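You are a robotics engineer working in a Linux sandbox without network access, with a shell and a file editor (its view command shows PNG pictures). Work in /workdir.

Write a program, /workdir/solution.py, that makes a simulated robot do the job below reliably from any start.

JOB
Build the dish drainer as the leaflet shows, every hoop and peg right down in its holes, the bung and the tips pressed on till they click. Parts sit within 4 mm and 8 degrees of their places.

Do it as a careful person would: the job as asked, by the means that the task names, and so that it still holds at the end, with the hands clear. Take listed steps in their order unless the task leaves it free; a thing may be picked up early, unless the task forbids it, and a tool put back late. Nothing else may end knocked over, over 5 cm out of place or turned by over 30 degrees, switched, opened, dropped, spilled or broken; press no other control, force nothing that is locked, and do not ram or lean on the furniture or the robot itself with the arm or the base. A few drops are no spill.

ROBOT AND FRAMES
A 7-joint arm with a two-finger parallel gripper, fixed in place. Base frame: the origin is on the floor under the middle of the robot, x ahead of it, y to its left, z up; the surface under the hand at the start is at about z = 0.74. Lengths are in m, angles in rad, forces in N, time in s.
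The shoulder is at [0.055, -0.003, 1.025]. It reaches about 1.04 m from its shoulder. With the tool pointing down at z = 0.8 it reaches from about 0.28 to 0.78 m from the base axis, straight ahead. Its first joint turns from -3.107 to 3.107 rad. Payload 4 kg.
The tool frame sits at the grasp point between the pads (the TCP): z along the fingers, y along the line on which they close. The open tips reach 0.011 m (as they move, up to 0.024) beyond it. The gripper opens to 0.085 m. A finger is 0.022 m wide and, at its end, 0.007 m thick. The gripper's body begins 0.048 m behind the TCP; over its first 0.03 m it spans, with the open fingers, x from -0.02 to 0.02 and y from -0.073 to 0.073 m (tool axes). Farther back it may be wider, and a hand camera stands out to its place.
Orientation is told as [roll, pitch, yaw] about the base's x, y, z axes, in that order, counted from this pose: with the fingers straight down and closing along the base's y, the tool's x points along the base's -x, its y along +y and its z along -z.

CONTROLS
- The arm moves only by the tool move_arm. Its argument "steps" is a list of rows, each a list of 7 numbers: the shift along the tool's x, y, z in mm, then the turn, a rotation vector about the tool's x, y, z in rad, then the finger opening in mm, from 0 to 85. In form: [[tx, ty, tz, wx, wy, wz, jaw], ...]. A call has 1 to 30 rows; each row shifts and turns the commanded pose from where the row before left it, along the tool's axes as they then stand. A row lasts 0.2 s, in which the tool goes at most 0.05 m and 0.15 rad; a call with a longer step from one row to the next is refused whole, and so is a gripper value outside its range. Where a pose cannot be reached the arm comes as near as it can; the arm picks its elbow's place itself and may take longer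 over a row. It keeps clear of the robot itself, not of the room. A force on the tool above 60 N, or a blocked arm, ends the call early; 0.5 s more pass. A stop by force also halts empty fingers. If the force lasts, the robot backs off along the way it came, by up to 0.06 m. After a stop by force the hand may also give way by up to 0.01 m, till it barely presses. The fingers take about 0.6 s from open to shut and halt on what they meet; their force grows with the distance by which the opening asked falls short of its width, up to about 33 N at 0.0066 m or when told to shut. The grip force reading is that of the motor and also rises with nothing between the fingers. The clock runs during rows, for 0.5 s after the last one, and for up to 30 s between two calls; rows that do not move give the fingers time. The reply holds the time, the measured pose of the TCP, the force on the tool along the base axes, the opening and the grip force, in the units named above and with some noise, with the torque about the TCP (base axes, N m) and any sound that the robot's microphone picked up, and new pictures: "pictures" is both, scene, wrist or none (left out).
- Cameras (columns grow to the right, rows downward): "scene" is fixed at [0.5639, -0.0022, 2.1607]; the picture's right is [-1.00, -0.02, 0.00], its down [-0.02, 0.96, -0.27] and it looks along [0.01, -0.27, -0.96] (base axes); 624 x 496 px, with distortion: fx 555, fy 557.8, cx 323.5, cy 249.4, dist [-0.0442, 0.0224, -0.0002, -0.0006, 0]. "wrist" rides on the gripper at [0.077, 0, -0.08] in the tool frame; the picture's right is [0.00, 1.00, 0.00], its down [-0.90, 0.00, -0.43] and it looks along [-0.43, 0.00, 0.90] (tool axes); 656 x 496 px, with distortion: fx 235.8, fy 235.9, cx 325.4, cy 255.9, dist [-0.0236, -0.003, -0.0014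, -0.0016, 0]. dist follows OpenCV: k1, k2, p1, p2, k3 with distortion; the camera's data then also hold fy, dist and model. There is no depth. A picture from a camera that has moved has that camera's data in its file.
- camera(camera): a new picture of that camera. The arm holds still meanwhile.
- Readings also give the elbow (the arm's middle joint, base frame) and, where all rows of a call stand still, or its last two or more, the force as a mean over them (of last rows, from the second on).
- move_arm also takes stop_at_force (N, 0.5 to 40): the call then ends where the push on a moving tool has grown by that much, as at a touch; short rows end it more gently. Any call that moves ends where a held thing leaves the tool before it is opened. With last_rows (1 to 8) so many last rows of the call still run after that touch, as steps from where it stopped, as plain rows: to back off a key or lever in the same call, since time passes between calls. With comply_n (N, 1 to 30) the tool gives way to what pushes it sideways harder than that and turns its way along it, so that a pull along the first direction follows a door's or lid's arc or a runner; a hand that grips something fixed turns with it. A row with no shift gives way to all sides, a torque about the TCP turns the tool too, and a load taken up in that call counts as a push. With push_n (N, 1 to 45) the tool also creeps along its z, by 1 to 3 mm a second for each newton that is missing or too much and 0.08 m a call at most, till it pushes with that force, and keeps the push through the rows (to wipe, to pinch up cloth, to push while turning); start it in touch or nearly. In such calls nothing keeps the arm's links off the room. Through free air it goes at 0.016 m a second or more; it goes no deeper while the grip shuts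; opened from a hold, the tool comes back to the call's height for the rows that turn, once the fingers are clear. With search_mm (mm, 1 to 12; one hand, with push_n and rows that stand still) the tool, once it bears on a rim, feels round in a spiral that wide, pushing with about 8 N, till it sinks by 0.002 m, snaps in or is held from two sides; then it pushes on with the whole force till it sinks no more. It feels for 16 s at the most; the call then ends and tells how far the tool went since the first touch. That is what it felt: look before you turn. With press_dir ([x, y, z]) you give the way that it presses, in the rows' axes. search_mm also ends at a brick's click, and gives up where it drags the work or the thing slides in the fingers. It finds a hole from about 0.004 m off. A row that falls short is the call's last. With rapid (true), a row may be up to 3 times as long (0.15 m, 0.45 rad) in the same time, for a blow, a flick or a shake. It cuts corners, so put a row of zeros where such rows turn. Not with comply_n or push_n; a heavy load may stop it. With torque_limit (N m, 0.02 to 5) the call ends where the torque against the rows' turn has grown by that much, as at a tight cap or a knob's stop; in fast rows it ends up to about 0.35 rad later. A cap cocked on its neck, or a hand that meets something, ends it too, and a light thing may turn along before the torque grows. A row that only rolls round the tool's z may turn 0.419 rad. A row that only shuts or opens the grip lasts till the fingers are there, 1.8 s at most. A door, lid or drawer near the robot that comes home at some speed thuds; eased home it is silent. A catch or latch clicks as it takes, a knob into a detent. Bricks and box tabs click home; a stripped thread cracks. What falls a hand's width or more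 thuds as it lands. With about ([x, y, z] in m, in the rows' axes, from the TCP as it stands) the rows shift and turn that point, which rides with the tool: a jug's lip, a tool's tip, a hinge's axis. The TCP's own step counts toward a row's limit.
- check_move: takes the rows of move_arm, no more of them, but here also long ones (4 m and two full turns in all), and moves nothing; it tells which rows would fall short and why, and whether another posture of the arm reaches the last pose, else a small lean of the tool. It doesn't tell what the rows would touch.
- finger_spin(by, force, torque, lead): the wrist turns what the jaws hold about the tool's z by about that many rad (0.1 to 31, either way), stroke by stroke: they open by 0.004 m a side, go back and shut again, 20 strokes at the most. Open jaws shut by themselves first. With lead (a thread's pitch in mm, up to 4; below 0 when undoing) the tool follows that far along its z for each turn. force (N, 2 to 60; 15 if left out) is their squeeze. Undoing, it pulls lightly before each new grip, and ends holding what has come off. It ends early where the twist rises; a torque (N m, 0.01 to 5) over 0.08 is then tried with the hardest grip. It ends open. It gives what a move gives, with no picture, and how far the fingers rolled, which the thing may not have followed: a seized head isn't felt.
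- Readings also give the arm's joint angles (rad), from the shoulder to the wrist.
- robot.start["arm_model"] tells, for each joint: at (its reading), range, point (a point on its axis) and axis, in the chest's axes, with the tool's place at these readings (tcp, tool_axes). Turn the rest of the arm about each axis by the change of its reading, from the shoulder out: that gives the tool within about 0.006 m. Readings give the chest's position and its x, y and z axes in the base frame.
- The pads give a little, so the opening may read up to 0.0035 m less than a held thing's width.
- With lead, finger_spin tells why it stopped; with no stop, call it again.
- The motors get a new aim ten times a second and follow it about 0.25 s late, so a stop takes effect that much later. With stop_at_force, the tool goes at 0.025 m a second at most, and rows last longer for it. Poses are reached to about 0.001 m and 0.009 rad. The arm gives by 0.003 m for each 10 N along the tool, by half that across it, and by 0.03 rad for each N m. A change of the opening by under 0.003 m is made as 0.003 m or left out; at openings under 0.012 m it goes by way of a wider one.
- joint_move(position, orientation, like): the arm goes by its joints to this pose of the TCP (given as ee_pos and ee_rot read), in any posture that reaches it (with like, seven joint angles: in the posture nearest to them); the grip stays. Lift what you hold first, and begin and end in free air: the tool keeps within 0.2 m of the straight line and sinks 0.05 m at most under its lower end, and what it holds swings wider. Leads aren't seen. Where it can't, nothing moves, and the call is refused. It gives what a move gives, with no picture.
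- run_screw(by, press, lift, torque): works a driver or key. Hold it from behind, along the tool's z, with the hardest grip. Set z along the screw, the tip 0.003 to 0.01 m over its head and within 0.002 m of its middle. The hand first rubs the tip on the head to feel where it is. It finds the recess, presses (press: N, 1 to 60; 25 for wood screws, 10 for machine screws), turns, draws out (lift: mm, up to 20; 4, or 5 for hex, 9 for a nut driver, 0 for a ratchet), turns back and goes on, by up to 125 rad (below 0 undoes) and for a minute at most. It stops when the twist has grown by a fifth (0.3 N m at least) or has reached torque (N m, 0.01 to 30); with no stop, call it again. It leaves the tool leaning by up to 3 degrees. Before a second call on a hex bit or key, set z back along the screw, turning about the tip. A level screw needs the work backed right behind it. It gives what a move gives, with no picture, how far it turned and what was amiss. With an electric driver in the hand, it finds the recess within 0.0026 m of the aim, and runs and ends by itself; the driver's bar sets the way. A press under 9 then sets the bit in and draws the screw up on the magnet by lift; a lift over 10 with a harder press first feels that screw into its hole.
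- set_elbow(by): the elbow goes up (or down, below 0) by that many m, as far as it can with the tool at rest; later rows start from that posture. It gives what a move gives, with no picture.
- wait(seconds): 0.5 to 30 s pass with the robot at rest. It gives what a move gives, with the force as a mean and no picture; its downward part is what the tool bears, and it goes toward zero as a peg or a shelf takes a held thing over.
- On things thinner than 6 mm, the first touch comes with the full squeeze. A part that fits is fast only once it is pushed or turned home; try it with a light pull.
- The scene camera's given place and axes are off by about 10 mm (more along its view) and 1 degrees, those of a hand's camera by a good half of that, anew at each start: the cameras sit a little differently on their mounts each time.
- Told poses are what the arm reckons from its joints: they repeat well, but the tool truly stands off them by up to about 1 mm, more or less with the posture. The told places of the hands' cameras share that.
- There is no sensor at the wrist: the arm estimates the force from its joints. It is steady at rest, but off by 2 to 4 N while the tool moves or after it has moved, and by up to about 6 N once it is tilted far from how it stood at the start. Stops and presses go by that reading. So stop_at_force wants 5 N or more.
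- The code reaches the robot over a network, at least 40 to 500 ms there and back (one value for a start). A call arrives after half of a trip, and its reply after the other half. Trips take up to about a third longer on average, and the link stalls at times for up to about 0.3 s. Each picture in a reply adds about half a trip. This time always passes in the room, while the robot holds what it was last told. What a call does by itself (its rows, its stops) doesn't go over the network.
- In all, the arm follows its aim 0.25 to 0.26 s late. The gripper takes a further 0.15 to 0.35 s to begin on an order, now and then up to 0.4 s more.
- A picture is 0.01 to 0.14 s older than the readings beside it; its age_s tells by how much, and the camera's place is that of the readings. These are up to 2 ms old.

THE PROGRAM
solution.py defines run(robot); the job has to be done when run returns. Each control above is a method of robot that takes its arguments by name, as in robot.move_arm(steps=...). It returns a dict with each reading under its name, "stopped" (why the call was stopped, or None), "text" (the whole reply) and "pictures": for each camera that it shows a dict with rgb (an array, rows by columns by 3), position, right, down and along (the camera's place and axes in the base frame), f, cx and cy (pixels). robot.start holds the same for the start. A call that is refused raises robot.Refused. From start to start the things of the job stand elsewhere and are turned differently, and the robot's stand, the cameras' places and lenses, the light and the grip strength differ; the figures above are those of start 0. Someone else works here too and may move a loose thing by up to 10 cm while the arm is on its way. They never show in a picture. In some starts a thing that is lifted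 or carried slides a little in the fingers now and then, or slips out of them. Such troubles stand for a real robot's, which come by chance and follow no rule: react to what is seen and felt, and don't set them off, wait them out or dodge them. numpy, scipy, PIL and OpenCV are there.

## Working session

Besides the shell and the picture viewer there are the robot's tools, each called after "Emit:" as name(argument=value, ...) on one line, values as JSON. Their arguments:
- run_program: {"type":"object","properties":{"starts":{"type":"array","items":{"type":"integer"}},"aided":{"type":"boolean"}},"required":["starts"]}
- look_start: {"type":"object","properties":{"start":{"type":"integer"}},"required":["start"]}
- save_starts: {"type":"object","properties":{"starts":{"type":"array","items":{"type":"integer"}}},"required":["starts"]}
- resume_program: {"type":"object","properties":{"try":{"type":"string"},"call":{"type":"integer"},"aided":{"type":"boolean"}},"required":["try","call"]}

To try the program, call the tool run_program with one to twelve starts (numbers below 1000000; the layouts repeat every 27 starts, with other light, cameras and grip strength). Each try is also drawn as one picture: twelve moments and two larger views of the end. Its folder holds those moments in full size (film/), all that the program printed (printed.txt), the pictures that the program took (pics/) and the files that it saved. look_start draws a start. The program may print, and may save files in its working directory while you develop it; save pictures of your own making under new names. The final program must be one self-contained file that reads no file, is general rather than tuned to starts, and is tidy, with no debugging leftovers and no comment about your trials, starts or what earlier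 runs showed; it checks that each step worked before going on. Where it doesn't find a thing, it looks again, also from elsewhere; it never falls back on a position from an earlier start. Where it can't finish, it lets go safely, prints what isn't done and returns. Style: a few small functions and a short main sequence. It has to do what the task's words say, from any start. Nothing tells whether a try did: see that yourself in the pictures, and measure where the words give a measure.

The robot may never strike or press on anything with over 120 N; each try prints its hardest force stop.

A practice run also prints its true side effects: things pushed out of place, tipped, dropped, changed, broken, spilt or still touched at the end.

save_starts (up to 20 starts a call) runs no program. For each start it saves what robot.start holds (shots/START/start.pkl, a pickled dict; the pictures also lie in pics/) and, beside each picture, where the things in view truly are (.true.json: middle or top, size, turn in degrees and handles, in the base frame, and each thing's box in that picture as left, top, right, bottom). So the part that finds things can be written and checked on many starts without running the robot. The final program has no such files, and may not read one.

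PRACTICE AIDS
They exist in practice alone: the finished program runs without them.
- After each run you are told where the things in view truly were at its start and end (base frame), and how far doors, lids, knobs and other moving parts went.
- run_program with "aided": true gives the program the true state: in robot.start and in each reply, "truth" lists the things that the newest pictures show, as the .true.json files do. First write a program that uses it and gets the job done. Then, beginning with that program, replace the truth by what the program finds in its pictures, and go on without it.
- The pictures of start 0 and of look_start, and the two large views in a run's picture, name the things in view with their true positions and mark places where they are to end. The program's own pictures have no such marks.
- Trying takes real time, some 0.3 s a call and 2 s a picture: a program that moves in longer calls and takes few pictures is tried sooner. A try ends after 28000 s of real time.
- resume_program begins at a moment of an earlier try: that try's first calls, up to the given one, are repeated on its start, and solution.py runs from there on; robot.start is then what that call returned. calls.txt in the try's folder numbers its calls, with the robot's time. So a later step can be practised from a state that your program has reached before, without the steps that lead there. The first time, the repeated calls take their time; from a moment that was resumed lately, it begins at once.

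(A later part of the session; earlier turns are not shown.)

```bash
cd /workdir; ls; ls src tmp runs; wc -l src/*.py; cat src/p1_geometry.py src/p2_kit.py
```

```text
pics
runs
shots
solution.py
src
start0
tmp
runs:
002_start1
004_start3
005_start3
006_start10
006_start15
006_start4
007_start22
008_start3
009_start4
010_start4
011_start7
012_start7
013_start0
013_start10
013_start13
013_start15
013_start17
013_start19
013_start2
013_start22
013_start23
013_start24
013_start25
013_start5

src:
build.py
dev_base.py
dev_cfg.txt
dev_run.py
dev_survey.py
p1_geometry.py
p2_kit.py
p3_camera.py
p4_fit.py
p5_hand.py
p6_plan.py
p7_bench.py
p8_handle.py

tmp:
a.png
b.png
ba.py
base.py
c.png
cal_006_start10.npy
cal_006_start15.npy
cal_006_start4.npy
cal_007_start22.npy
geo.py
he10.npy
he15.npy
he4.npy
lg.sh
lib.py
m0.png
m1.png
meas.py
mont.py
ov.py
show.py
t1.py
t10.py
t11.py
t12.py
t13.py
t14.py
t15.py
t16.py
t17.py
t2.py
t3.py
t4.py
t5.py
t6.py
t7.py
t8.py
t9.py
w0.png
w1.png
    5 src/build.py
   71 src/dev_base.py
   25 src/dev_run.py
   10 src/dev_survey.py
   85 src/p1_geometry.py
  143 src/p2_kit.py
  124 src/p3_camera.py
  137 src/p4_fit.py
  110 src/p5_hand.py
  100 src/p6_plan.py
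  128 src/p7_bench.py
  150 src/p8_handle.py
 1088 total
"""Builds the dish drainer. Lengths are in mm; a pose is a 4 x 4 matrix in the base frame."""
import copy
import itertools

import cv2
import numpy as np
from scipy.optimize import least_squares
from scipy.spatial.transform import Rotation

inv, norm, rad = np.linalg.inv, np.linalg.norm, np.radians


class Trouble(Exception):
    """A step did not work out."""


# ---------------------------------------------------------------- geometry

def pose(place=(0, 0, 0), rotvec=(0, 0, 0)):
    matrix = np.eye(4)
    matrix[:3, :3] = cv2.Rodrigues(np.array(rotvec, float))[0]
    matrix[:3, 3] = place
    return matrix


def shift(x=0, y=0, z=0):
    return pose((x, y, z))


def turn(x=0, y=0, z=0):
    """A rotation vector in degrees, as a pose."""
    return pose(rotvec=rad([x, y, z]))


def apply(matrix, points):
    return np.asarray(points, float) @ matrix[:3, :3].T + matrix[:3, 3]


def rotvec(matrix):
    return Rotation.from_matrix(matrix[:3, :3]).as_rotvec()


def lean(matrix):
    """The angle of a pose's z axis from the upright, in degrees."""
    return np.degrees(np.arccos(np.clip(matrix[2, 2], -1, 1)))


def between(a, b, spacing):
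    return np.linspace(a, b, int(norm(np.subtract(b, a)) / spacing) + 2)


def lathe(*profile):
    """Surface points of a convex solid of revolution, from its (radius, height) profile."""
    rings = np.vstack([between(a, b, 4) for a, b in zip(profile, profile[1:])])
    angles = np.linspace(0, 2 * np.pi, 20, endpoint=False)
    return np.array([(r * np.cos(a), r * np.sin(a), z) for r, z in rings for a in angles])


def rod(a, b, radius):
    along = np.subtract(b, a)
    slope = pose(a, (0, np.arctan2(along[0], along[2]), 0))
    return apply(slope, lathe((radius, 0), (radius, norm(along))))


def block(low, high, spacing=6):
    """Surface points of a box."""
    grid = np.stack(np.meshgrid(*[between(a, b, spacing) for a, b in zip(low, high)]), -1)
    return grid[(np.isclose(grid, low) | np.isclose(grid, high)).any(-1)]


def corners(boxes):
    """The eight corners of each (low, high) box."""
    return np.array([list(itertools.product(*zip(*box))) for box in boxes], float)


def box_gap(boxes, points):
    """How far the points keep outside the boxes; negative where one is inside."""
    if not len(points):
        return np.inf
    gaps = np.full((len(boxes), len(points)), -np.inf)
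    for axis in range(3):
        along = points[:, axis]
        gaps = np.maximum(gaps, np.maximum(boxes[:, 0, axis, None] - along, along - boxes[:, 1, axis, None]))
    return gaps.min()


# ---------------------------------------------------------------- the kit
# The tray's frame: origin in the middle of its top, x along it to the right, y away from the robot.

TRAY_HEIGHT = 774
BOARD, TABLE = -24, -34
HOLES = np.array([(30, 72, 22), (-135, 72, 10), (-5, 72, 10)]
                 + [(-145 + 30 * i, y, 10) for y in (15, -75) for i in range(6)]
                 + [(x, y, 16) for y in (-5, -75) for x in (65, 140)], float)  # x, y, diameter
FIXTURES = np.array([
    [(-900, -265, -80), (570, 500, TABLE)], [(-400, -228, -80), (400, 124, BOARD)],
    [(-170, -105, -80), (170, 105, 0)],  # tray, then its four rims
    [(-170, -105, -80), (170, -100, 4)], [(-170, 100, -80), (170, 105, 4)],
    [(-170, -105, -80), (-165, 105, 4)], [(165, -105, -80), (170, 105, 4)],
    [(-369, 24, -80), (-211, 48, 21)], [(-388, -146, -80), (-196, -32, 17)],  # hoop racks
    [(203, -69, -80), (381, -39, 16)], [(333, 13, -80), (359, 79, 4)],  # peg and divider racks
    [(115, -175, -80), (145, -145, -8)],  # bung holder
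    [(660, -600, -80), (900, 500, 900)],  # wall
], float)
LEAFLET = shift(0, 115, TABLE) @ turn(x=-30), np.array([[(-330, 0, 0), (270, 1, 300)]])  # its frame and box
TOOL_DOWN = turn(y=180)


def finger_reach(opening):
    """How far the fingertips stand beyond the TCP."""
    return 11 + 0.93 * (np.sqrt(57.2 ** 2 - (opening / 2 - 4.9) ** 2) - 43.1)


def hand_boxes(opening):
    """The hand as boxes in the tool's frame: the fingers tightly, the rest with a margin."""
    half, tip = opening / 2, finger_reach(opening)
    finger = [(11, half, half + 7.5, tip - 38, tip), (11, half, half + 14.5, tip - 45, tip - 7),
              (20, half, half + 35, tip - 62, tip - 39), (20, half / 2, min(half + 50, 77), tip - 82, tip - 62)]
    boxes = [[(-x, y0, z0), (x, y1, z1)] for x, y0, y1, z0, z1 in finger]
    boxes += [[(-x, -y1, z0), (x, -y0, z1)] for x, y0, y1, z0, z1 in finger]
    boxes += [[(-22, -30, -90), (22, 30, -46)], [(-22, -75, -95), (22, 75, -56)], [(-40, -42, -110), (40, 42, -62)],
              [(-66, -26, -126), (-30, 26, -76)], [(-50, -50, -340), (50, 50, -98)],
              [(40, -20, -128), (109, 20, -66)], [(40, -50, -175), (90, 50, -120)]]
    return np.array(boxes, float)


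class Grip:
    """A way to hold a part. `tool` is the tool's pose in the part's frame; a firm grip bears a push."""

    def __init__(self, tool, width, spot, cost, firm):
        self.tool, self.width, self.spot, self.cost, self.firm = tool, width, spot, cost, firm


def grips(point, width, spins, pitches=(0,), rolls=(0,), spots=((0, 12),), cost=0, firm=True):
    """Grips on `point`; a spot is where it lies on the pads: (to the side, in from the tips)."""
    found = []
    for spin, pitch, roll, (side, depth) in itertools.product(spins, pitches, rolls, spots):
        spot = (side, 0, finger_reach(width) - depth)
        tool = shift(*point) @ turn(z=spin) @ turn(x=roll) @ turn(y=pitch) @ TOOL_DOWN @ inv(shift(*spot))
        found.append(Grip(tool, width, spot, cost + abs(side) / 8 + max(0, 10 - depth) / 5, firm))
    return found


class Kind:
    """A kind of part: convex pieces in a frame with the origin at its foot and z up as it is fitted."""

    def __init__(self, name, pieces, paint, holds, entry, rests=(), spins=(0, 180), click=False):
        self.name, self.pieces, self.paint, self.spins, self.click = name, pieces, paint, spins, click
        self.entry = entry  # how far it slides into its seat
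        self.points = np.vstack(pieces)
        self.boxes = np.array([(piece.min(0), piece.max(0)) for piece in pieces])
        self.middle = np.array([0, 0, self.points[:, 2].max() / 2])
        self.grips = [g for g in holds if box_gap(hand_boxes(g.width + 3), apply(inv(g.tool), self.points)) > 0.9]
        self.rests = [self.resting(rest) for rest in rests]

    def resting(self, attitude):
        """The pose with this attitude on the plane z = 0, with the middle over the origin."""
        centred = attitude @ shift(*-self.middle)
        return shift(z=-apply(centred, self.points)[:, 2].min()) @ centred


def hoop(name, span, height):
    bend = [(span - 20 + 20 * np.cos(a), 0, height - 23 + 20 * np.sin(a)) for a in rad([0, 30, 60, 90])]
    side = [(span, 0, 0)] + bend
    path = side + [(-x, y, z) for x, y, z in side[::-1]]
    holds = grips((0, 0, height - 3), 6, (0, 180), range(-30, 31, 15), range(-40, 41, 10))
    return Kind(name, [rod(a, b, 3) for a, b in zip(path, path[1:])], None, holds, entry=20)


def teal(red, green, blue):
    return np.clip((green - red) / (green + 0.08) / 0.2 - 0.5, 0, 1)


def dark(red, green, blue):
    dim = np.clip((0.42 - green + 3 * np.maximum(blue - red, 0)) / 0.12, 0, 1)
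    return dim * np.clip((blue + 0.03) / (red + 0.03) / 0.15 - 4.6, 0, 1) * (1 - teal(red, green, blue))


TEAL, DARK = (teal, (-1, 1, 0)), (dark, (-1, -0.2, 0.2))  # a test of the colour; how it changes at an edge
ROUND, SLANTS = range(0, 360, 15), range(-30, 31, 10)
STEEP = [sign * pitch for pitch in (35, 45) for sign in (1, -1)]
ACROSS = [sign * pitch for pitch in (75, 90, 105) for sign in (1, -1)]
CORNERS = [(side, depth) for side in (-6, -3, 0, 3, 6) for depth in (3, 5, 7)]

TALL_HOOP, PLATE_HOOP = hoop('tall hoop', 65, 144), hoop('plate hoop', 45, 99)
PEG = Kind('peg', [lathe((5, 0), (6, 1), (6, 108)), lathe((4, 108), (4, 119), (3, 120))], None,
           grips((0, 0, 98), 12, ROUND, SLANTS), entry=20, spins=ROUND)
DIVIDER = Kind('divider', [block((-1.5, -23, 0), (1.5, 23, 88)), block((-4, -14, 88), (4, 14, 106))], TEAL,
               grips((0, 0, 99), 8, (90, 270), range(-40, 41, 5), spots=[(0, 10), (0, 7), (0, 4)]), entry=86)
CUP = Kind('cup', [np.vstack([lathe((3, 0), (3, 90))[::2] + (x, y, 0) for x in (-34, 34) for y in (-23, 23)]
                             + [block((-34, -26, 0), (34, 26, 90), 9), block((-37, -23, 0), (37, 23, 90), 9)])], DARK,
           grips((0, 0, 76), 54, (0, 180), SLANTS) + grips((0, 0, 76), 76, (90, 270), SLANTS, cost=0.5),
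           entry=17, rests=[turn()])
BUNG = Kind('bung', [lathe((8, 0), (9, 1), (9, 16)), lathe((14, 16), (14, 20)), lathe((6, 20), (6, 28)),
                     lathe((6, 27), (8, 30), (8, 37), (6, 39))], DARK,
            grips((0, 0, 33), 16, ROUND, SLANTS, spots=[(0, 10), (0, 7)])
            + grips((0, 0, 33), 16, (0, 180), STEEP + ACROSS, spots=CORNERS, firm=False)
            + grips((0, 0, 6), 18, (0, 180), ACROSS, spots=CORNERS, firm=False)
            + grips((0, 0, 18), 28, (0, 180), ACROSS, spots=[(0, 8)], cost=1, firm=False),
            entry=16, rests=[turn(), turn(y=90), turn(y=72), turn(y=108)], spins=ROUND, click=True)
TIP = Kind('tip', [lathe((9, 0), (9, 14), (8, 17.5), (6, 20), (3.5, 21))], TEAL,
           grips((0, 0, 8), 18, ROUND, SLANTS, spots=[(0, 5), (0, 3), (-5, 4), (5, 4)])
           + grips((0, 0, 10), 18, (0, 180), STEEP + ACROSS, spots=CORNERS, firm=False)
           + grips((0, 0, 7), 18, ROUND, (125, 135, 145), spots=CORNERS, firm=False),
           entry=12, rests=[turn(), turn(y=90), turn(y=180)], spins=ROUND, click=True)


class Part:
    """One part. It belongs at `seat` on the part `base`, or else on the tray, and is packed at `rack`."""

    def __init__(self, kind, seat, rack=None, base=None):
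        self.kind, self.seat, self.rack, self.base = kind, seat, rack, base
        self.pose, self.done = None, False

    def points(self):
        return apply(self.pose, self.kind.points)


def leaflet_steps():
    """The parts in the leaflet's order; among equals, so that none is carried over another."""
    cup = Part(CUP, shift(115, 62, -17))
    hoops = [Part(PLATE_HOOP, shift(5 - 30 * i, -30, -20) @ turn(z=90), shift(-212 - 32 * i, -89, -20) @ turn(z=90))
             for i in range(6)]
    pegs = [Part(PEG, shift(x, y, -20), shift(223 + 46 * i, -54, -20))
            for i, (x, y) in enumerate([(65, -5), (65, -75), (140, -5), (140, -75)])]
    return [Part(BUNG, shift(30, 72, -16)), cup, Part(DIVIDER, shift(z=4), shift(345, 46, -20), cup),
            Part(TALL_HOOP, shift(-70, 72, -20), shift(-290, 36, -20)), *hoops, *pegs,
            *[Part(TIP, shift(z=108), base=peg) for peg in pegs]]
```

```bash
cd /workdir; cat src/p3_camera.py src/p4_fit.py
```

```text
# ---------------------------------------------------------------- pictures

class View:
    """A picture with its camera; `mount` corrects the camera's told pose and `white` its colours."""

    def __init__(self, picture, tool=None, opening=85, mount=np.eye(4), white=180):
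        self.rgb = (picture['rgb'] / white).astype(np.float32)
        self.told = shift(*np.multiply(picture['position'], 1000))
        self.told[:3, :3] = np.transpose([picture['right'], picture['down'], picture['along']])
        self.focal = np.array([picture['f'], picture.get('fy', picture['f'])])
        self.centre = np.array([picture['cx'], picture['cy']])
        self.dist = np.array(picture.get('dist', np.zeros(5)), float)
        self.tool, self.opening = tool, opening
        self.mount(mount)

    def mount(self, correction):
        self.pose = self.told @ correction
        self.inverse = inv(self.pose)

    def seen_from(self, tool):
        """The same camera with the hand at another pose."""
        other = copy.copy(self)
        other.told, other.tool = tool @ inv(self.tool) @ self.pose, tool
        other.mount(np.eye(4))
        return other

    def project(self, points):
        local = apply(self.inverse, points)
        depth = np.maximum(local[..., 2], 1)
        x, y = np.clip(local[..., 0] / depth, -2, 2), np.clip(local[..., 1] / depth, -2, 2)
        k1, k2, p1, p2, k3 = self.dist
        r = x * x + y * y
        bulge = 1 + np.polyval([k3, k2, k1, 0], np.minimum(r, 3.5))
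        bent = (x * bulge + 2 * p1 * x * y + p2 * (r + 2 * x * x), y * bulge + p1 * (r + 2 * y * y) + 2 * p2 * x * y)
        return np.stack(bent, -1) * self.focal + self.centre

    def on_level(self, pixels, height):
        """Where the rays through the pixels meet a level plane."""
        unit = ((np.asarray(pixels, float) - self.centre) / self.focal).reshape(-1, 1, 2)
        flat = cv2.undistortPoints(unit, np.eye(3), self.dist).reshape(-1, 2)
        rays = np.c_[flat, np.ones(len(flat))] @ self.pose[:3, :3].T
        return self.pose[:3, 3] + rays * (height - self.pose[2, 3]) / np.minimum(rays[:, 2:], -1e-3)


def sample(image, pixels):
    pixels = np.asarray(pixels, np.float32)
    return cv2.remap(image, pixels[..., 0], pixels[..., 1], cv2.INTER_LINEAR)


def hole_points(tray):
    return apply(tray, HOLES * (1, 1, 0))


def spot_tray(view):
    """The tray's rough pose from the pattern of its holes, or None."""
    grey = cv2.GaussianBlur(view.rgb.mean(2), (0, 0), 0.7)
    ground = cv2.morphologyEx(grey, cv2.MORPH_CLOSE, np.ones((13, 13), np.uint8))
    _, _, stats, centres = cv2.connectedComponentsWithStats((grey < 0.82 * ground).astype(np.uint8))
    small = (stats[:, 4] >= 3) & (stats[:, 2:4].max(1) < 22) & (stats[:, 4] > 0.45 * stats[:, 2] * stats[:, 3])
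    if small.sum() < 12:
        return None
    spots = view.on_level(centres[small], TRAY_HEIGHT)[:, :2] @ (1, 1j)
    model = HOLES[:, :2] @ (1, 1j)
    best = (11, None)
    for a, b in ((3, 8), (9, 14), (4, 13), (7, 18), (10, 17), (1, 16)):
        lengths = np.abs(spots[:, None] - spots) / abs(model[b] - model[a])
        for i, j in np.argwhere(np.abs(lengths - 1) < 0.05):
            placed = spots[i] + (model - model[a]) * (spots[j] - spots[i]) / (model[b] - model[a])
            hits = (np.abs(placed[:, None] - spots).min(1) < 3.5).sum()
            if hits > best[0]:
                best = (hits, placed)
    if best[1] is None:
        return None
    spin = np.angle(np.vdot(model - model.mean(), best[1] - best[1].mean()))
    origin = best[1].mean() - model.mean() * np.exp(1j * spin)
    return pose((origin.real, origin.imag, TRAY_HEIGHT), (0, 0, spin))


def hole_centre(view, guess, diameter):
    """The middle of an empty hole near `guess`, or None where it is not in plain view."""
    grid = np.stack([*np.meshgrid(*[np.linspace(-1.2, 1.2, 61)] * 2), np.zeros((61, 61))], -1)
    radius, basis = norm(grid, axis=-1), grid + (0, 0, 1)
    for limit in (1.0, 0.85, 0.7, 0.7):
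        patch = sample(view.rgb, view.project(guess + grid * diameter)).mean(2) + 0.01
        ring = (radius > limit) & (radius < limit + 0.2)
        shade = patch / np.maximum(basis @ np.linalg.lstsq(basis[ring], patch[ring], rcond=None)[0], 0.01)
        weight = np.clip((0.96 - shade) / 0.1, 0, 1) * (radius < limit)
        if weight.sum() < 150:
            return None
        guess = guess + diameter * np.tensordot(weight, grid, 2) / weight.sum()
    size = 2 * np.sqrt(weight.sum() / np.pi) * 0.04
    return guess if shade[ring].std() < 0.04 and 0.85 < size < 1.15 else None


def seen_holes(view, tray):
    """The numbers and the measured places of the holes in view."""
    found = [(i, hole_centre(view, point, HOLES[i, 2])) for i, point in enumerate(hole_points(tray))]
    found = [(i, point) for i, point in found if point is not None]
    return [i for i, _ in found], np.array([point for _, point in found]).reshape(-1, 3)


def adjust(views, tray):
    """The camera's mount and the tray's pose that fit the holes seen from several sides, or None."""
    def unpack(x):
        """The unknowns: the mount, the tray and, for each view, how far the arm stood off its reading."""
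        mount = pose(x[:3], x[3:6] / 200)
        for view, error in zip(views, x[10:].reshape(-1, 3)):
            view.mount(mount @ shift(*error))
        return mount, tray @ pose(x[6:9], (0, 0, x[9] / 200))

    def errors(x):
        holes = hole_points(unpack(x)[1])
        misses = [view.project(holes[numbers]) - pixels for view, numbers, pixels in sightings]
        return np.r_[np.concatenate(misses).ravel(), x[:10] / 40, x[8] / 2, x[10:] / 2]

    x = np.zeros(10 + 3 * len(views))
    for _ in range(4):
        found = [(view, *seen_holes(view, unpack(x)[1])) for view in views]
        sightings = [(view, numbers, view.project(points)) for view, numbers, points in found]
        x = least_squares(errors, x, loss='soft_l1', f_scale=0.5).x
    if sum(len(numbers) >= 6 for _, numbers, _ in sightings) < 4 or np.median(np.abs(errors(x))) > 0.6:
        return None
    return unpack(x)

# ---------------------------------------------------------------- finding parts in pictures

def hidden(view, points, solids):
    """Which points lie outside the picture or behind the hand or a solid; a solid is (frame, boxes)."""
    pixels = view.project(points)
    unseen = ((pixels < 4) | (pixels > np.array(view.rgb.shape[1::-1]) - 5)).any(1)
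    for frame, boxes in solids + [(view.tool, hand_boxes(view.opening)[:11])]:
        eye, ends = apply(inv(frame), view.pose[:3, 3]), apply(inv(frame), points)
        rays = ends - eye + 1e-9
        low, high = (boxes[:, 0, None] - eye) / rays, (boxes[:, 1, None] - eye) / rays
        enter, leave = np.minimum(low, high).max(-1), np.maximum(low, high).min(-1)
        unseen |= ((enter < leave) & (leave > 0) & (enter < 1 - 2 / norm(rays, axis=1))).any(0)
    return unseen


def outline(view, kind, placed, solids):
    """Visible points on a part's outline (in its own frame) and their outward normals in the picture."""
    points, normals, hulls = [], [], []
    for piece in kind.pieces:
        pixels = view.project(apply(placed, piece))
        ring = cv2.convexHull(pixels.astype(np.float32), returnPoints=False)[:, 0]
        ring = np.r_[ring, ring[0]]
        sides = np.diff(pixels[ring], axis=0)
        lengths = norm(sides, axis=1) + 1e-9
        run, outward = np.r_[0, np.cumsum(lengths)], sides[:, ::-1] * (1, -1) / lengths[:, None]
        marks = np.arange(0.01, run[-1], max(2, run[-1] / 120))
        points.append(np.transpose([np.interp(marks, run, axis) for axis in piece[ring].T]))
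        normals.append(outward[np.searchsorted(run, marks) - 1])
        hulls.append((outward, (outward * pixels[ring[:-1]]).sum(1)))
    points, normals = np.vstack(points), np.vstack(normals)
    beyond = view.project(apply(placed, points)) + normals
    covered = np.any([(beyond @ outward.T < offsets).all(1) for outward, offsets in hulls], axis=0)
    keep = ~covered & ~hidden(view, apply(placed, points), solids)
    return points[keep], normals[keep]


def nearest_edges(view, pixels, normals, paint, reach):
    """For each pixel, how far out along its normal the part's edge lies, and how clear it is (0 to 1)."""
    steps = np.arange(-reach - 2.5, reach + 2.51, 0.5)
    colours = sample(view.rgb, pixels[:, None] + steps[:, None] * normals[:, None])
    change = (colours[:, 3:-6] - colours[:, 6:-3]) / (colours.mean((1, 2))[:, None, None] + 0.1)
    if paint:
        painted = paint[0](*colours.transpose(2, 0, 1))
        contrast = np.maximum(change @ paint[1], 0) * np.clip(2 * (painted[:, :-9] - painted[:, 9:]), 0, 1)
    else:
        contrast = norm(change, axis=-1) / 1.7
    steps = steps[:-9] + 2.25
    peak = (contrast * np.exp(-0.5 * (steps / reach) ** 2))[:, 1:-1].argmax(1) + 1
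    before, top, after = (contrast[np.arange(len(peak)), peak + k] for k in (-1, 0, 1))
    nudge = np.clip(0.5 * (after - before) / np.maximum(2 * top - before - after, 1e-6), -1, 1)
    return steps[peak] + nudge * 0.5, np.clip(top / 0.08 - 0.3, 0, 1)


def fit(kind, prior, pivot, spread, views, solids, reaches=(6, 4, 2.5, 2), carried=False):
    """Fits a part's outline to the edges in the views. Returns its pose and the share of the outline found.

    The part may leave `prior` by about `spread` (three mm, three degrees) along the axes of `pivot`.
    If it is `carried`, these poses are in the tool's frame.
    """
    def placed(x, view=None):
        own = pivot @ pose(x[:3], rad(x[3:])) @ inv(pivot) @ prior
        return view.tool @ own if carried and view else own

    x, spread, support = np.zeros(6), np.array(spread, float), 0
    for reach in reaches:
        normal, pull, found, total = np.diag(1 / spread ** 2), -x / spread ** 2, 0, 0
        for view in views:
            points, normals = outline(view, kind, placed(x, view), solids)
            if len(points) < 6:
                continue
            pixels = view.project(apply(placed(x, view), points))
            offsets, clear = nearest_edges(view, pixels, normals, kind.paint, reach)
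            moved = [view.project(apply(placed(x + 0.1 * axis, view), points)) for axis in np.eye(6)]
            slopes = ((np.array(moved) - pixels) * normals).sum(-1) / 0.1
            weights = clear / (1 + (3 * offsets / reach) ** 2) * min(1, 25 / len(points)) / 0.4 ** 2
            normal, pull = normal + slopes * weights @ slopes.T, pull + slopes * weights @ offsets
            found, total = found + (clear * np.exp(-0.5 * (offsets / 0.8) ** 2)).sum(), total + len(points)
        x, support = x + np.linalg.solve(normal, pull), found / max(total, 25)
    return placed(x), support


def ground(tray, points):
    """The height of the table, the board or the tray under the points."""
    flat = apply(inv(tray), points)[..., None, :2]
    over = ((flat > FIXTURES[:3, 0, :2]) & (flat < FIXTURES[:3, 1, :2])).all(-1)
    return tray[2, 3] + np.where(over, FIXTURES[:3, 1, 2], TABLE).max(-1)


def fit_resting(kind, prior, views, solids, reaches=(6, 4, 2.5, 2), freedom=8):
    """Fits a part that rests on something: it may shift and spin, and rock a little."""
    pivot = pose(apply(prior, kind.middle), (0, 0, np.arctan2(-prior[0, 1], prior[1, 1])))
    rock = 5 if kind is BUNG and lean(prior) > 45 else 1
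    return fit(kind, prior, pivot, (freedom, freedom, 1.5, 1, rock, 2 * freedom), views, solids, reaches)


def mouth_seen(placed, views):
    """1 if a tip's dark hole shows where this pose has it, -1 if it does not, 0 if no view faces it."""
    rings = apply(placed, [lathe((radius, 0), (radius, 0)) for radius in (2, 7)])
    votes = []
    for view in views:
        ray = placed[:3, 3] - view.pose[:3, 3]
        if ray @ placed[:3, 2] > 0.5 * norm(ray):
            hole, rim = np.median(sample(view.rgb, view.project(rings))[..., 1], axis=1)
            votes.append(np.clip((0.85 - hole / (rim + 0.01)) / 0.12, -1, 1))
    return np.mean(votes or [0])


def identify(kind, point, views, tray, solids):
    """How a part lies near `point`: the best of all its resting poses, and the share of its outline found."""
    def merit(guess):
        lowest = apply(guess[0], kind.points)[:, 2].min()
        return guess[1] - abs(lowest - floor) / 25 + (0.2 * mouth_seen(guess[0], views) if kind is TIP else 0)

    floor, guesses = ground(tray, point), []
    for rest in kind.rests:
        symmetric = kind.spins is ROUND and not 45 < lean(rest) < 135
        for spin in range(0, 1 if symmetric else 360, 30):
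            guess = shift(*point[:2], floor) @ turn(z=spin) @ rest
            guesses.append(fit_resting(kind, guess, views, solids, (12, 8, 5, 3), 15))
    guesses.sort(key=merit, reverse=True)
    return max((fit_resting(kind, guess, views, solids, (3, 2, 2, 2)) for guess, _ in guesses[:5]), key=merit)


def likely_places(kind, views, tray, solids):
    """Where the views agree on a patch of the part's colour and size, the likeliest first."""
    grid = apply(tray, np.stack(np.meshgrid(np.arange(-500, 580, 4), np.arange(-248, 260, 4), 0), -1)[:, :, 0])
    grid[..., 2] = ground(tray, grid) + kind.middle[2]
    painted = np.array([kind.paint[0](*sample(view.rgb, view.project(grid)).transpose(2, 0, 1)) for view in views])
    likely = (painted > 0.3).sum(0) >= min(2, len(views))
    shown = np.array([~hidden(view, grid[likely], solids) for view in views])
    score = np.zeros(likely.shape, np.float32)
    score[likely] = (painted[:, likely] * shown).sum(0) / (shown.sum(0) + 0.3)
    radius = np.ptp(kind.points, axis=0).min() / 2 / 4
    score = cv2.GaussianBlur(score ** 2, (0, 0), 0.7 * radius)
    peaks = np.argwhere((score > 0.12) & (score == cv2.dilate(score, np.ones((int(3 * radius),) * 2))))
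    return [grid[tuple(peak)] for peak in sorted(peaks, key=lambda peak: -score[tuple(peak)])]
```

```bash
cd /workdir; cat src/p5_hand.py src/p6_plan.py
```

```text
# ---------------------------------------------------------------- the arm

SHOULDER = np.array([55, -3, 1025])
UPPER_ARM, FOREARM, WRIST = 421, 314, 310
NEAREST, FARTHEST = 285, 716


def wrist_offset(tool):
    return tool[:3, 3] - WRIST * tool[:3, 2] - SHOULDER


def wrist_joints(tool):
    """The last two joint angles with the elbow up, or None out of comfortable reach."""
    offset = wrist_offset(tool)
    distance, out = norm(offset), norm(offset[:2])
    if not NEAREST <= distance <= FARTHEST or out < 150:
        return None
    dip = np.arccos((distance ** 2 + FOREARM ** 2 - UPPER_ARM ** 2) / (2 * distance * FOREARM))
    slope = np.arctan2(offset[2], out) - dip
    forearm = np.r_[offset[:2] / out * np.cos(slope), np.sin(slope)] @ tool[:3, :3]
    bend, twist = np.arccos(np.clip(forearm[2], -1, 1)), np.arctan2(-forearm[1], forearm[0])
    return (bend, twist) if 0.25 < bend < 1.95 and abs(twist) < 2.6 else None


def within_reach(tool):
    """The pose, moved level towards or away from the shoulder as far as the arm needs."""
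    offset = wrist_offset(tool)
    low, high = np.sqrt(np.maximum(np.array([NEAREST + 2, FARTHEST - 2]) ** 2 - offset[2] ** 2, 160 ** 2))
    out = norm(offset[:2])
    return shift(*offset[:2] * (np.clip(out, low, high) / out - 1)) @ tool


def heading_and_tilt(tool):
    """Splits an attitude into a turn about the upright and a tilt (a level rotation vector)."""
    axis = np.cross((0, 0, -1), tool[:3, 2])
    tilt = axis / max(norm(axis), 1e-9) * rad(lean(tool @ TOOL_DOWN))
    return rotvec(pose(rotvec=-tilt) @ tool @ TOOL_DOWN)[2], tilt


def glide(start, goal, step=30, long_way=False):
    """Poses in a straight line from start to goal, each within one row of the last."""
    (h0, t0), (h1, t1) = heading_and_tilt(start), heading_and_tilt(goal)
    spin = (h1 - h0 + np.pi) % (2 * np.pi) - np.pi
    spin -= long_way * np.sign(spin) * 2 * np.pi
    line = goal[:3, 3] - start[:3, 3]
    count = int(max(norm(line) / step, (abs(spin) + norm(t1 - t0)) / 0.13)) + 1
    return [pose(start[:3, 3] + s * line, t0 + s * (t1 - t0)) @ pose(rotvec=(0, 0, h0 + s * spin)) @ TOOL_DOWN
            for s in np.arange(1, count + 1) / count]


class Hand:
    """The arm and gripper. `aim` follows the commanded pose, `pose` is the measured one."""

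    def __init__(self, robot):
        self.robot, self.jaw, self.mount, self.white = robot, 85, np.eye(4), 180
        self.read(robot.start)
        self.aim, self.view = self.pose, View(robot.start['pictures']['wrist'], self.pose)

    def read(self, reply):
        self.reply, self.width = reply, reply['gripper_width'] * 1000
        self.force = np.array(reply['ft_force'])
        attitude = Rotation.from_euler('xyz', reply['ee_rot']).as_rotvec()
        self.pose = pose(np.multiply(reply['ee_pos'], 1000), attitude) @ TOOL_DOWN

    def follow(self, poses, jaws=None, **options):
        """Goes through the poses; returns why the arm stopped early, or None."""
        jaws = jaws or [self.jaw] * len(poses)
        self.jaw = jaws[-1]
        for first in range(0, len(poses), 30):
            chain = [self.aim] + poses[first:first + 30]
            steps = [inv(a) @ b for a, b in zip(chain, chain[1:])]
            rows = [[*map(float, step[:3, 3]), *map(float, rotvec(step)), float(jaw)]
                    for step, jaw in zip(steps, jaws[first:])]
            self.read(self.robot.move_arm(steps=rows, **options))
            self.track(chain[-1])
            if self.reply['stopped']:
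                return self.reply['stopped']
        return None

    def track(self, asked):
        """Estimates the commanded pose: the arm hunts round it a little and gives under a load."""
        load = self.force if norm(self.force) > 7 else np.zeros(3)
        miss = inv(asked) @ shift(*-0.4 * load) @ self.pose
        gain = 1 if norm(miss[:3, 3]) > 1.3 else 0.2
        self.aim = asked @ pose(miss[:3, 3] * gain, rotvec(miss) * (gain if not load.any() else 0))

    def move(self, goal, step=30, **options):
        return self.follow(glide(self.aim, goal, step), **options)

    def open_to(self, opening):
        self.jaw = min(opening, 85)
        self.follow([self.aim])

    def look(self):
        self.read(self.robot.wait(seconds=0.5))
        picture = self.robot.camera(camera='wrist')['pictures']['wrist']
        self.view = View(picture, self.pose, self.width, self.mount, self.white)
        return self.view

    def unwind(self):
        """Rolls the last joint to the middle of its range."""
        roll = self.reply['joint angles'][6]
        self.follow([self.aim @ pose(rotvec=(0, 0, angle)) for angle in between(0, roll, 0.13)])

    def raise_elbow(self):
        if abs(self.reply['joint angles'][2]) > 0.6:
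            self.read(self.robot.set_elbow(by=0.15))
            self.track(self.aim)


# ---------------------------------------------------------------- planning

def top_edges(low, high):
    ring = [(low[0], low[1]), (high[0], low[1]), (high[0], high[1]), (low[0], high[1]), (low[0], low[1])]
    return np.vstack([between((*a, high[2]), (*b, high[2]), 4) for a, b in zip(ring, ring[1:])])


EDGES = np.vstack([top_edges(*box) for box in FIXTURES[2:-1]] + [apply(LEAFLET[0], block(*LEAFLET[1][0], 14))])
STAND_OFF, MARGIN = 32, 12


class Room:
    """Everything that the hand and the part `moved` have to keep clear of."""

    def __init__(self, tray, parts, moved=None):
        self.to_tray = inv(tray)
        others = [part.points() for part in parts if part is not moved and part.pose is not None]
        points = np.vstack([apply(tray, EDGES)] + others)
        self.points = points[np.unique(np.round(points / 2), axis=0, return_index=True)[1]]
        self.solids = FIXTURES.copy()
        if any(part.kind is CUP and part.pose is None for part in parts):
            self.solids[0, 1, 2] = BOARD + CUP.points[:, 2].max()

    def gap(self, frame, boxes):
        """The clearance of boxes given in `frame`."""
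        local = apply(inv(frame), self.points)
        near = ((local > boxes[:, 0].min(0) - 15) & (local < boxes[:, 1].max(0) + 15)).all(1)
        tips = apply(self.to_tray @ frame, corners(boxes).reshape(-1, 3))
        return min(box_gap(boxes, local[near]), box_gap(self.solids, tips), 15)

    def access(self, tool, opening, lift):
        """The hand's clearance at a pose, backing off from it and lifting from it; -99 out of reach."""
        way = [tool, tool @ shift(z=-12), tool @ shift(z=-STAND_OFF), shift(z=lift) @ tool]
        if any(wrist_joints(step) is None for step in way):
            return -99
        boxes, least = hand_boxes(opening), 15
        for step in way:
            least = min(least, self.gap(step, boxes))
            if least < 0:
                break
        return least

    def route(self, start, goal, openings, held=None):
        """The lowest clear way: the poses up, and those across and down.

        The jaws change from the first opening to the second on top. `held` is a part's kind and its pose in the tool.
        """
        first, second = map(hand_boxes, openings)
        both = np.vstack([first, second])

        def gap(tools, boxes):
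            for tool in tools:
                yield min(self.gap(tool, boxes), self.gap(tool @ held[1], held[0].boxes) if held else 15)

        def clear(tools, boxes, end=None):
            need = min([MARGIN, *gap([end] if end is not None else [], boxes)]) - 1
            return all(found >= need for found in gap(tools, boxes))

        for height, long_way in itertools.product(np.arange(min(start[2, 3], goal[2, 3]), 1120, 15), (False, True)):
            up, over = (within_reach(shift(z=max(0, height - end[2, 3])) @ end) for end in (start, goal))
            across = [up] + [within_reach(step) for step in glide(up, over, long_way=long_way)] + [over]
            if (all(map(wrist_joints, across)) and clear(across, both)
                    and clear(glide(start, up, 12), first, start) and clear(glide(over, goal, 12), second, goal)):
                return glide(start, up), across + [over] * 3 * (abs(openings[0] - openings[1]) > 3) + glide(over, goal)
        raise Trouble('there is no clear way')


def strain(tool):
    """How awkward a pose is for the arm."""
    stretch = max(0, norm(wrist_offset(tool)) - 685)
    return lean(tool @ TOOL_DOWN) / 25 + abs(wrist_joints(tool)[1]) / 3 + stretch / 25


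def best_carry(room, kind, start, goals, holds, sink):
    """The best (grip, opening, goal) to take a part from `start` to one of the goals, or None."""
    def rate(tool, opening, lift):
        if lean(tool @ TOOL_DOWN) > 58:
            return -99
        key = (*np.round(tool[:3].ravel(), 2), opening)
        if key not in rated:
            gap = room.access(tool, opening, lift)
            rated[key] = min(gap, 4) - strain(tool) if gap > 0.8 else -99
        return rated[key]

    rated, picks = {}, []
    for grip, slack in itertools.product(holds, (14, 7)):
        tool = start @ grip.tool
        if abs(tool[2, 1]) < 0.2 or kind.paint is None:
            opening = min(grip.width + slack, 85)
            picks.append((rate(tool, opening, 45) - grip.cost + slack / 10, grip, opening))
    best = (-50, None)
    for score, grip, opening in sorted(picks, key=lambda pick: -pick[0]):
        if score + 4 <= best[0]:
            break
        for goal in goals:
            total = score + rate(goal @ grip.tool, min(grip.width + 8, 85), sink + 12)
            if total > best[0]:
                best = (total, (grip, opening, goal))
    return best[1]
```

```bash
cd /workdir; cat src/p7_bench.py src/p8_handle.py
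```

```text
# ---------------------------------------------------------------- looking round

SURVEYS = [[(300, -130), (30, -160), (270, 50), (470, -110)], [(-250, -160), (-300, 40), (0, 20), (470, 100)]]


class Bench:
    """The hand, the tray and the parts as they were last seen."""

    def __init__(self, robot):
        self.hand, self.tray, self.parts = Hand(robot), None, leaflet_steps()

    def room(self, moved=None):
        return Room(self.tray, self.parts, moved)

    def solids(self, sought=None):
        """What can hide the part `sought`."""
        return ([(self.tray, FIXTURES[2:]), (self.tray @ LEAFLET[0], LEAFLET[1])]
                + [(part.pose, part.kind.boxes) for part in self.parts if part is not sought and part.pose is not None])

    def travel(self, goal, part=None, held=None, opening=None):
        """Takes the hand, and the part that it holds at the pose `held`, to the goal by a clear way."""
        hand = self.hand
        hand.raise_elbow()
        openings = (hand.width, opening or hand.width)
        rise, rest = self.room(part).route(hand.aim, goal, openings, part and (part.kind, held))
        stopped = hand.follow(rise + rest, [hand.jaw] * len(rise) + [opening or hand.jaw] * len(rest))
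        if stopped or norm(hand.pose[:3, 3] - goal[:3, 3]) > 5:
            raise Trouble(stopped or 'the arm fell short')

    def viewpoints(self, points, count, distances, sought=None, pitches=(-20, 0, 20)):
        """Clear poses of the hand that show the points from well separated sides."""
        room, solids, camera = self.room(), self.solids(sought), copy.copy(self.hand.view)
        camera.opening = 85
        eye, target, options, chosen = inv(camera.tool) @ camera.pose, points.mean(0), [], []
        for heading, pitch, distance in itertools.product(range(0, 360, 30), pitches, distances):
            attitude = turn(z=heading) @ TOOL_DOWN @ turn(y=pitch)
            tool = within_reach(shift(*target - apply(attitude @ eye, (0, 0, distance))) @ attitude)
            if wrist_joints(tool) and room.gap(tool, hand_boxes(85)) > MARGIN:
                shown = 1 - hidden(camera.seen_from(tool), points, solids).mean()
                ray = target - apply(tool, eye[:3, 3])
                options.append((3 * shown - norm(ray) / 250 - strain(tool) / 4, ray / norm(ray), tool))
        if not options:
            raise Trouble('there is no place to look from')
        for _ in range(count):
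            chosen.append(max(options, key=lambda option: option[0] + min(
                [1.5 * norm(option[1] - other[1]) for other in chosen], default=0)))
        tools = sorted((tool for _, _, tool in chosen), key=lambda tool: wrist_joints(tool)[1])
        return tools if self.hand.reply['joint angles'][6] < 0 else tools[::-1]

    def look_from(self, tools):
        views = []
        for tool in tools:
            self.travel(tool, opening=85)
            views.append(self.hand.look())
        return views

    def glimpses(self):
        """The first pictures, then more from a sweep high over the table."""
        hand = self.hand
        yield hand.view
        yield View(hand.robot.start['pictures']['scene'])
        for azimuth in (-45, -70, -20, 10, 40):
            hand.move(turn(z=azimuth) @ shift(460, 0, 1040) @ turn(z=180) @ TOOL_DOWN)
            yield hand.look()

    def find_tray(self):
        """Measures the tray's pose, and on it the camera's mount and its white."""
        self.hand.unwind()
        for view in self.glimpses():
            self.tray = spot_tray(view)
            if self.tray is None:
                continue
            self.place_racked()
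            views = self.look_from(self.viewpoints(hole_points(self.tray), 7, (210, 260), pitches=(-25, -5, 15)))
            found = adjust(views, next((tray for tray in map(spot_tray, views) if tray is not None), self.tray))
            if found:
                self.hand.mount, self.tray = found
                plain = apply(self.tray, block((-150, -60, 0), (40, 0, 0), 10))[None]
                self.hand.white *= np.median([sample(view.rgb, view.project(plain))[0] for view in views], (0, 1))
                self.place_racked()
                return
        raise Trouble('the tray is not to be seen')

    def place_racked(self):
        for part in self.parts:
            if part.rack is not None:
                part.pose = self.tray @ part.rack

    def survey(self):
        """Finds out roughly where the loose parts are."""
        loose = [part for part in self.parts if part.rack is None and not part.done]
        views = []
        for targets in SURVEYS:
            for x, y in targets:
                patch = apply(self.tray, block((x - 70, y - 60, 0), (x + 70, y + 60, 0), 20))
                views += self.look_from(self.viewpoints(patch, 1, (280,), pitches=(-20, -10)))
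            for part in loose:
                part.pose = None
            for part in sorted(loose, key=lambda part: -part.kind.middle[2]):
                self.spot(part, views, 0.25)
            if all(part.pose is not None for part in loose):
                return

    def spot(self, part, views, least, near=None):
        """Takes the likeliest match in the views for the part's pose, if `least` of its outline is found."""
        solids = self.solids(part)
        places = likely_places(part.kind, views, self.tray, solids)
        if near is not None:
            places.sort(key=lambda place: norm(place - near))
        for place in places[:3]:
            placed, support = identify(part.kind, place, views, self.tray, solids)
            if support > least:
                part.pose = placed
                return True
        return False

    def locate(self, part):
        """Measures a loose part's pose from close by, searching anew if it is not where it was."""
        for _ in range(3):
            if part.pose is not None:
                size = 2 * part.kind.middle[2]
                views = self.look_from(self.viewpoints(part.points()[::7], 3, (115 + size, 150 + size, 200 + size), part))
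                if self.spot(part, views, 0.5, apply(part.pose, part.kind.middle)):
                    return views
            self.survey()
        raise Trouble('it is not to be seen')


# ---------------------------------------------------------------- handling

FREE_SPOTS = [(x, -170) for x in range(-180, 400, 60)] + [(-60, -30), (20, -30)]


def seat_of(bench, part):
    """Where the part belongs: upright, on its base as that was last seen."""
    if part.base is None:
        return bench.tray @ part.seat
    heading = np.arctan2(part.base.pose[1, 0], part.base.pose[0, 0])
    return pose((part.base.pose @ part.seat)[:3, 3], (0, 0, heading))


def resting_places(bench, part, rests, spins):
    """Poses in which the part could be set down well clear of all else."""
    room, places = bench.room(part), []
    for x, y in FREE_SPOTS:
        spot = bench.tray @ shift(x, y)
        spot[2, 3] = ground(bench.tray, spot[:3, 3])
        reach = norm(part.kind.points - part.kind.middle, axis=1).max() + 12
        if box_gap(np.array([[(-reach, -reach, 1), (reach, reach, 99)]]), apply(inv(spot), room.points)) > 0:
            places += [spot @ turn(z=spin) @ rest for rest in rests for spin in spins]
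    return places


def plan(bench, part):
    """The next carry as (grip, opening, goal, seats): to the seat if a firm grip allows, else to a better rest."""
    kind, room = part.kind, bench.room(part)
    seats = [seat_of(bench, part) @ turn(z=spin) for spin in kind.spins]
    choices = [(seats, [grip for grip in kind.grips if grip.firm])]
    if kind.rests:
        choices.append((resting_places(bench, part, kind.rests[:1], kind.spins), kind.grips))
        choices.append((resting_places(bench, part, kind.rests[1:2], (0, 180)), kind.grips))
    for goals, holds in choices:
        carry = best_carry(room, kind, part.pose, goals, holds, kind.entry if goals is seats else 0)
        if carry:
            return (*carry, goals is seats)
    raise Trouble('there is no way to grip it')


def refit(bench, part, view, spread=(2, 2, 0.3, 0.5, 0.5, 1)):
    """Corrects a standing part's pose from one picture; returns the share of its outline found."""
    pivot = shift(*apply(part.pose, part.kind.middle))
    part.pose, support = fit(part.kind, part.pose, pivot, spread, [view], bench.solids(part), (5, 3, 2, 2))
    return support


def take(bench, part, grip, opening):
    """Grips the part and lifts it clear; returns its pose in the hand."""
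    hand = bench.hand
    bench.travel(part.pose @ grip.tool @ shift(z=-STAND_OFF), opening=opening)
    if refit(bench, part, hand.look()) < 0.25:
        raise Trouble('it is no longer there')
    tool = part.pose @ grip.tool
    hand.move(tool @ shift(z=-STAND_OFF))
    if hand.move(tool, 4, stop_at_force=9):
        raise Trouble('the fingers met something')
    x, _, z = (inv(hand.pose) @ tool)[:3, 3]
    hand.open_to(0)
    if not -5 < hand.width - grip.width < 3:
        raise Trouble('the fingers missed it')
    held = shift(x, 0, z) @ inv(grip.tool)
    racked = part.rack is not None
    if hand.move(shift(z=50 if racked else 25) @ hand.aim, 4, stop_at_force=15):
        raise Trouble('it does not come out')
    return held


def in_hand(bench, part, grip, held, view):
    """The part's pose in the hand, as a picture shows it."""
    held, support = fit(part.kind, held, shift(*grip.spot), (1.5, 0.5, 1.5, 1, 3, 1), [view], bench.solids(part),
                        (8, 5, 3, 2, 2), carried=True)
    if support < 0.2:
        raise Trouble('it does not sit right in the hand')
    return held


def seat_error(bench, part, view):
    """How far the seat lies from where it was thought to be, as seen from the present posture."""
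    if part.base is not None:
        before = seat_of(bench, part)
        refit(bench, part.base, view, (2, 2, 0.3, 1.5, 1.5, 1.5))
        return seat_of(bench, part) @ inv(before)
    numbers, points = seen_holes(view, bench.tray)
    misses = points - hole_points(bench.tray)[numbers]
    weights = np.exp(-(norm(points - seat_of(bench, part)[:3, 3], axis=1) / 80) ** 2)
    return shift(*weights @ misses / (weights.sum() + 0.2))


def beside(bench, part, held, tool):
    """A clear pose next to `tool`, from which the part in the hand does not hide its seat."""
    room = bench.room(part)
    for side in (22, -22):
        aside = shift(*side * tool[:3, 1] * (1, 1, 0)) @ tool
        if wrist_joints(aside) and min(room.gap(aside, hand_boxes(bench.hand.width)),
                                       room.gap(aside @ held, part.kind.boxes)) > 4:
            return aside
    return tool


def put_in(bench, part, grip, held, goal):
    """Lowers the part into its seat and presses it home."""
    hand, kind = bench.hand, part.kind
    hover = shift(z=kind.entry + 9)
    bench.travel(beside(bench, part, held, hover @ goal @ inv(held)), part, held)
    view = hand.look()
    held = in_hand(bench, part, grip, held, view)
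    error = seat_error(bench, part, view)
    log('seat error', (inv(goal) @ error @ goal)[:3, 3])
    goal = error @ goal
    hand.move(hover @ goal @ inv(held), 10)
    hand.move(shift(z=-8) @ goal @ inv(held), 3, stop_at_force=8)
    log('touch', desc(inv(goal) @ hand.pose @ held, np.eye(4)))
    if kind.click:
        hand.move(shift(z=-25) @ hand.aim, 1, stop_at_force=30)
        log('pressed', desc(inv(goal) @ hand.pose @ held, np.eye(4)))
    return held


def set_down(bench, part, grip, held, goal):
    hand = bench.hand
    bench.travel(shift(z=12) @ goal @ inv(held), part, held)
    held = in_hand(bench, part, grip, held, hand.look())
    hand.move(shift(z=4) @ goal @ inv(held))
    hand.move(shift(z=-4) @ goal @ inv(held), 1, stop_at_force=5)
    return held


def release(bench, part, held):
    hand = bench.hand
    part.pose = hand.pose @ held
    hand.open_to(hand.width + 10)
    hand.move(hand.aim @ shift(z=-STAND_OFF), 8)


def assemble(bench, part):
    for _ in range(4):
        if part.rack is None:
            bench.locate(part)
        grip, opening, goal, seats = plan(bench, part)
        held = take(bench, part, grip, opening)
        held = (put_in if seats else set_down)(bench, part, grip, held, goal)
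        release(bench, part, held)
        if seats:
            support = refit(bench, part, bench.hand.look(), (2, 2, 1, 2, 2, 2))
            log('placed', desc(inv(goal) @ part.pose, np.eye(4)), support)
            part.done = True
            return
```

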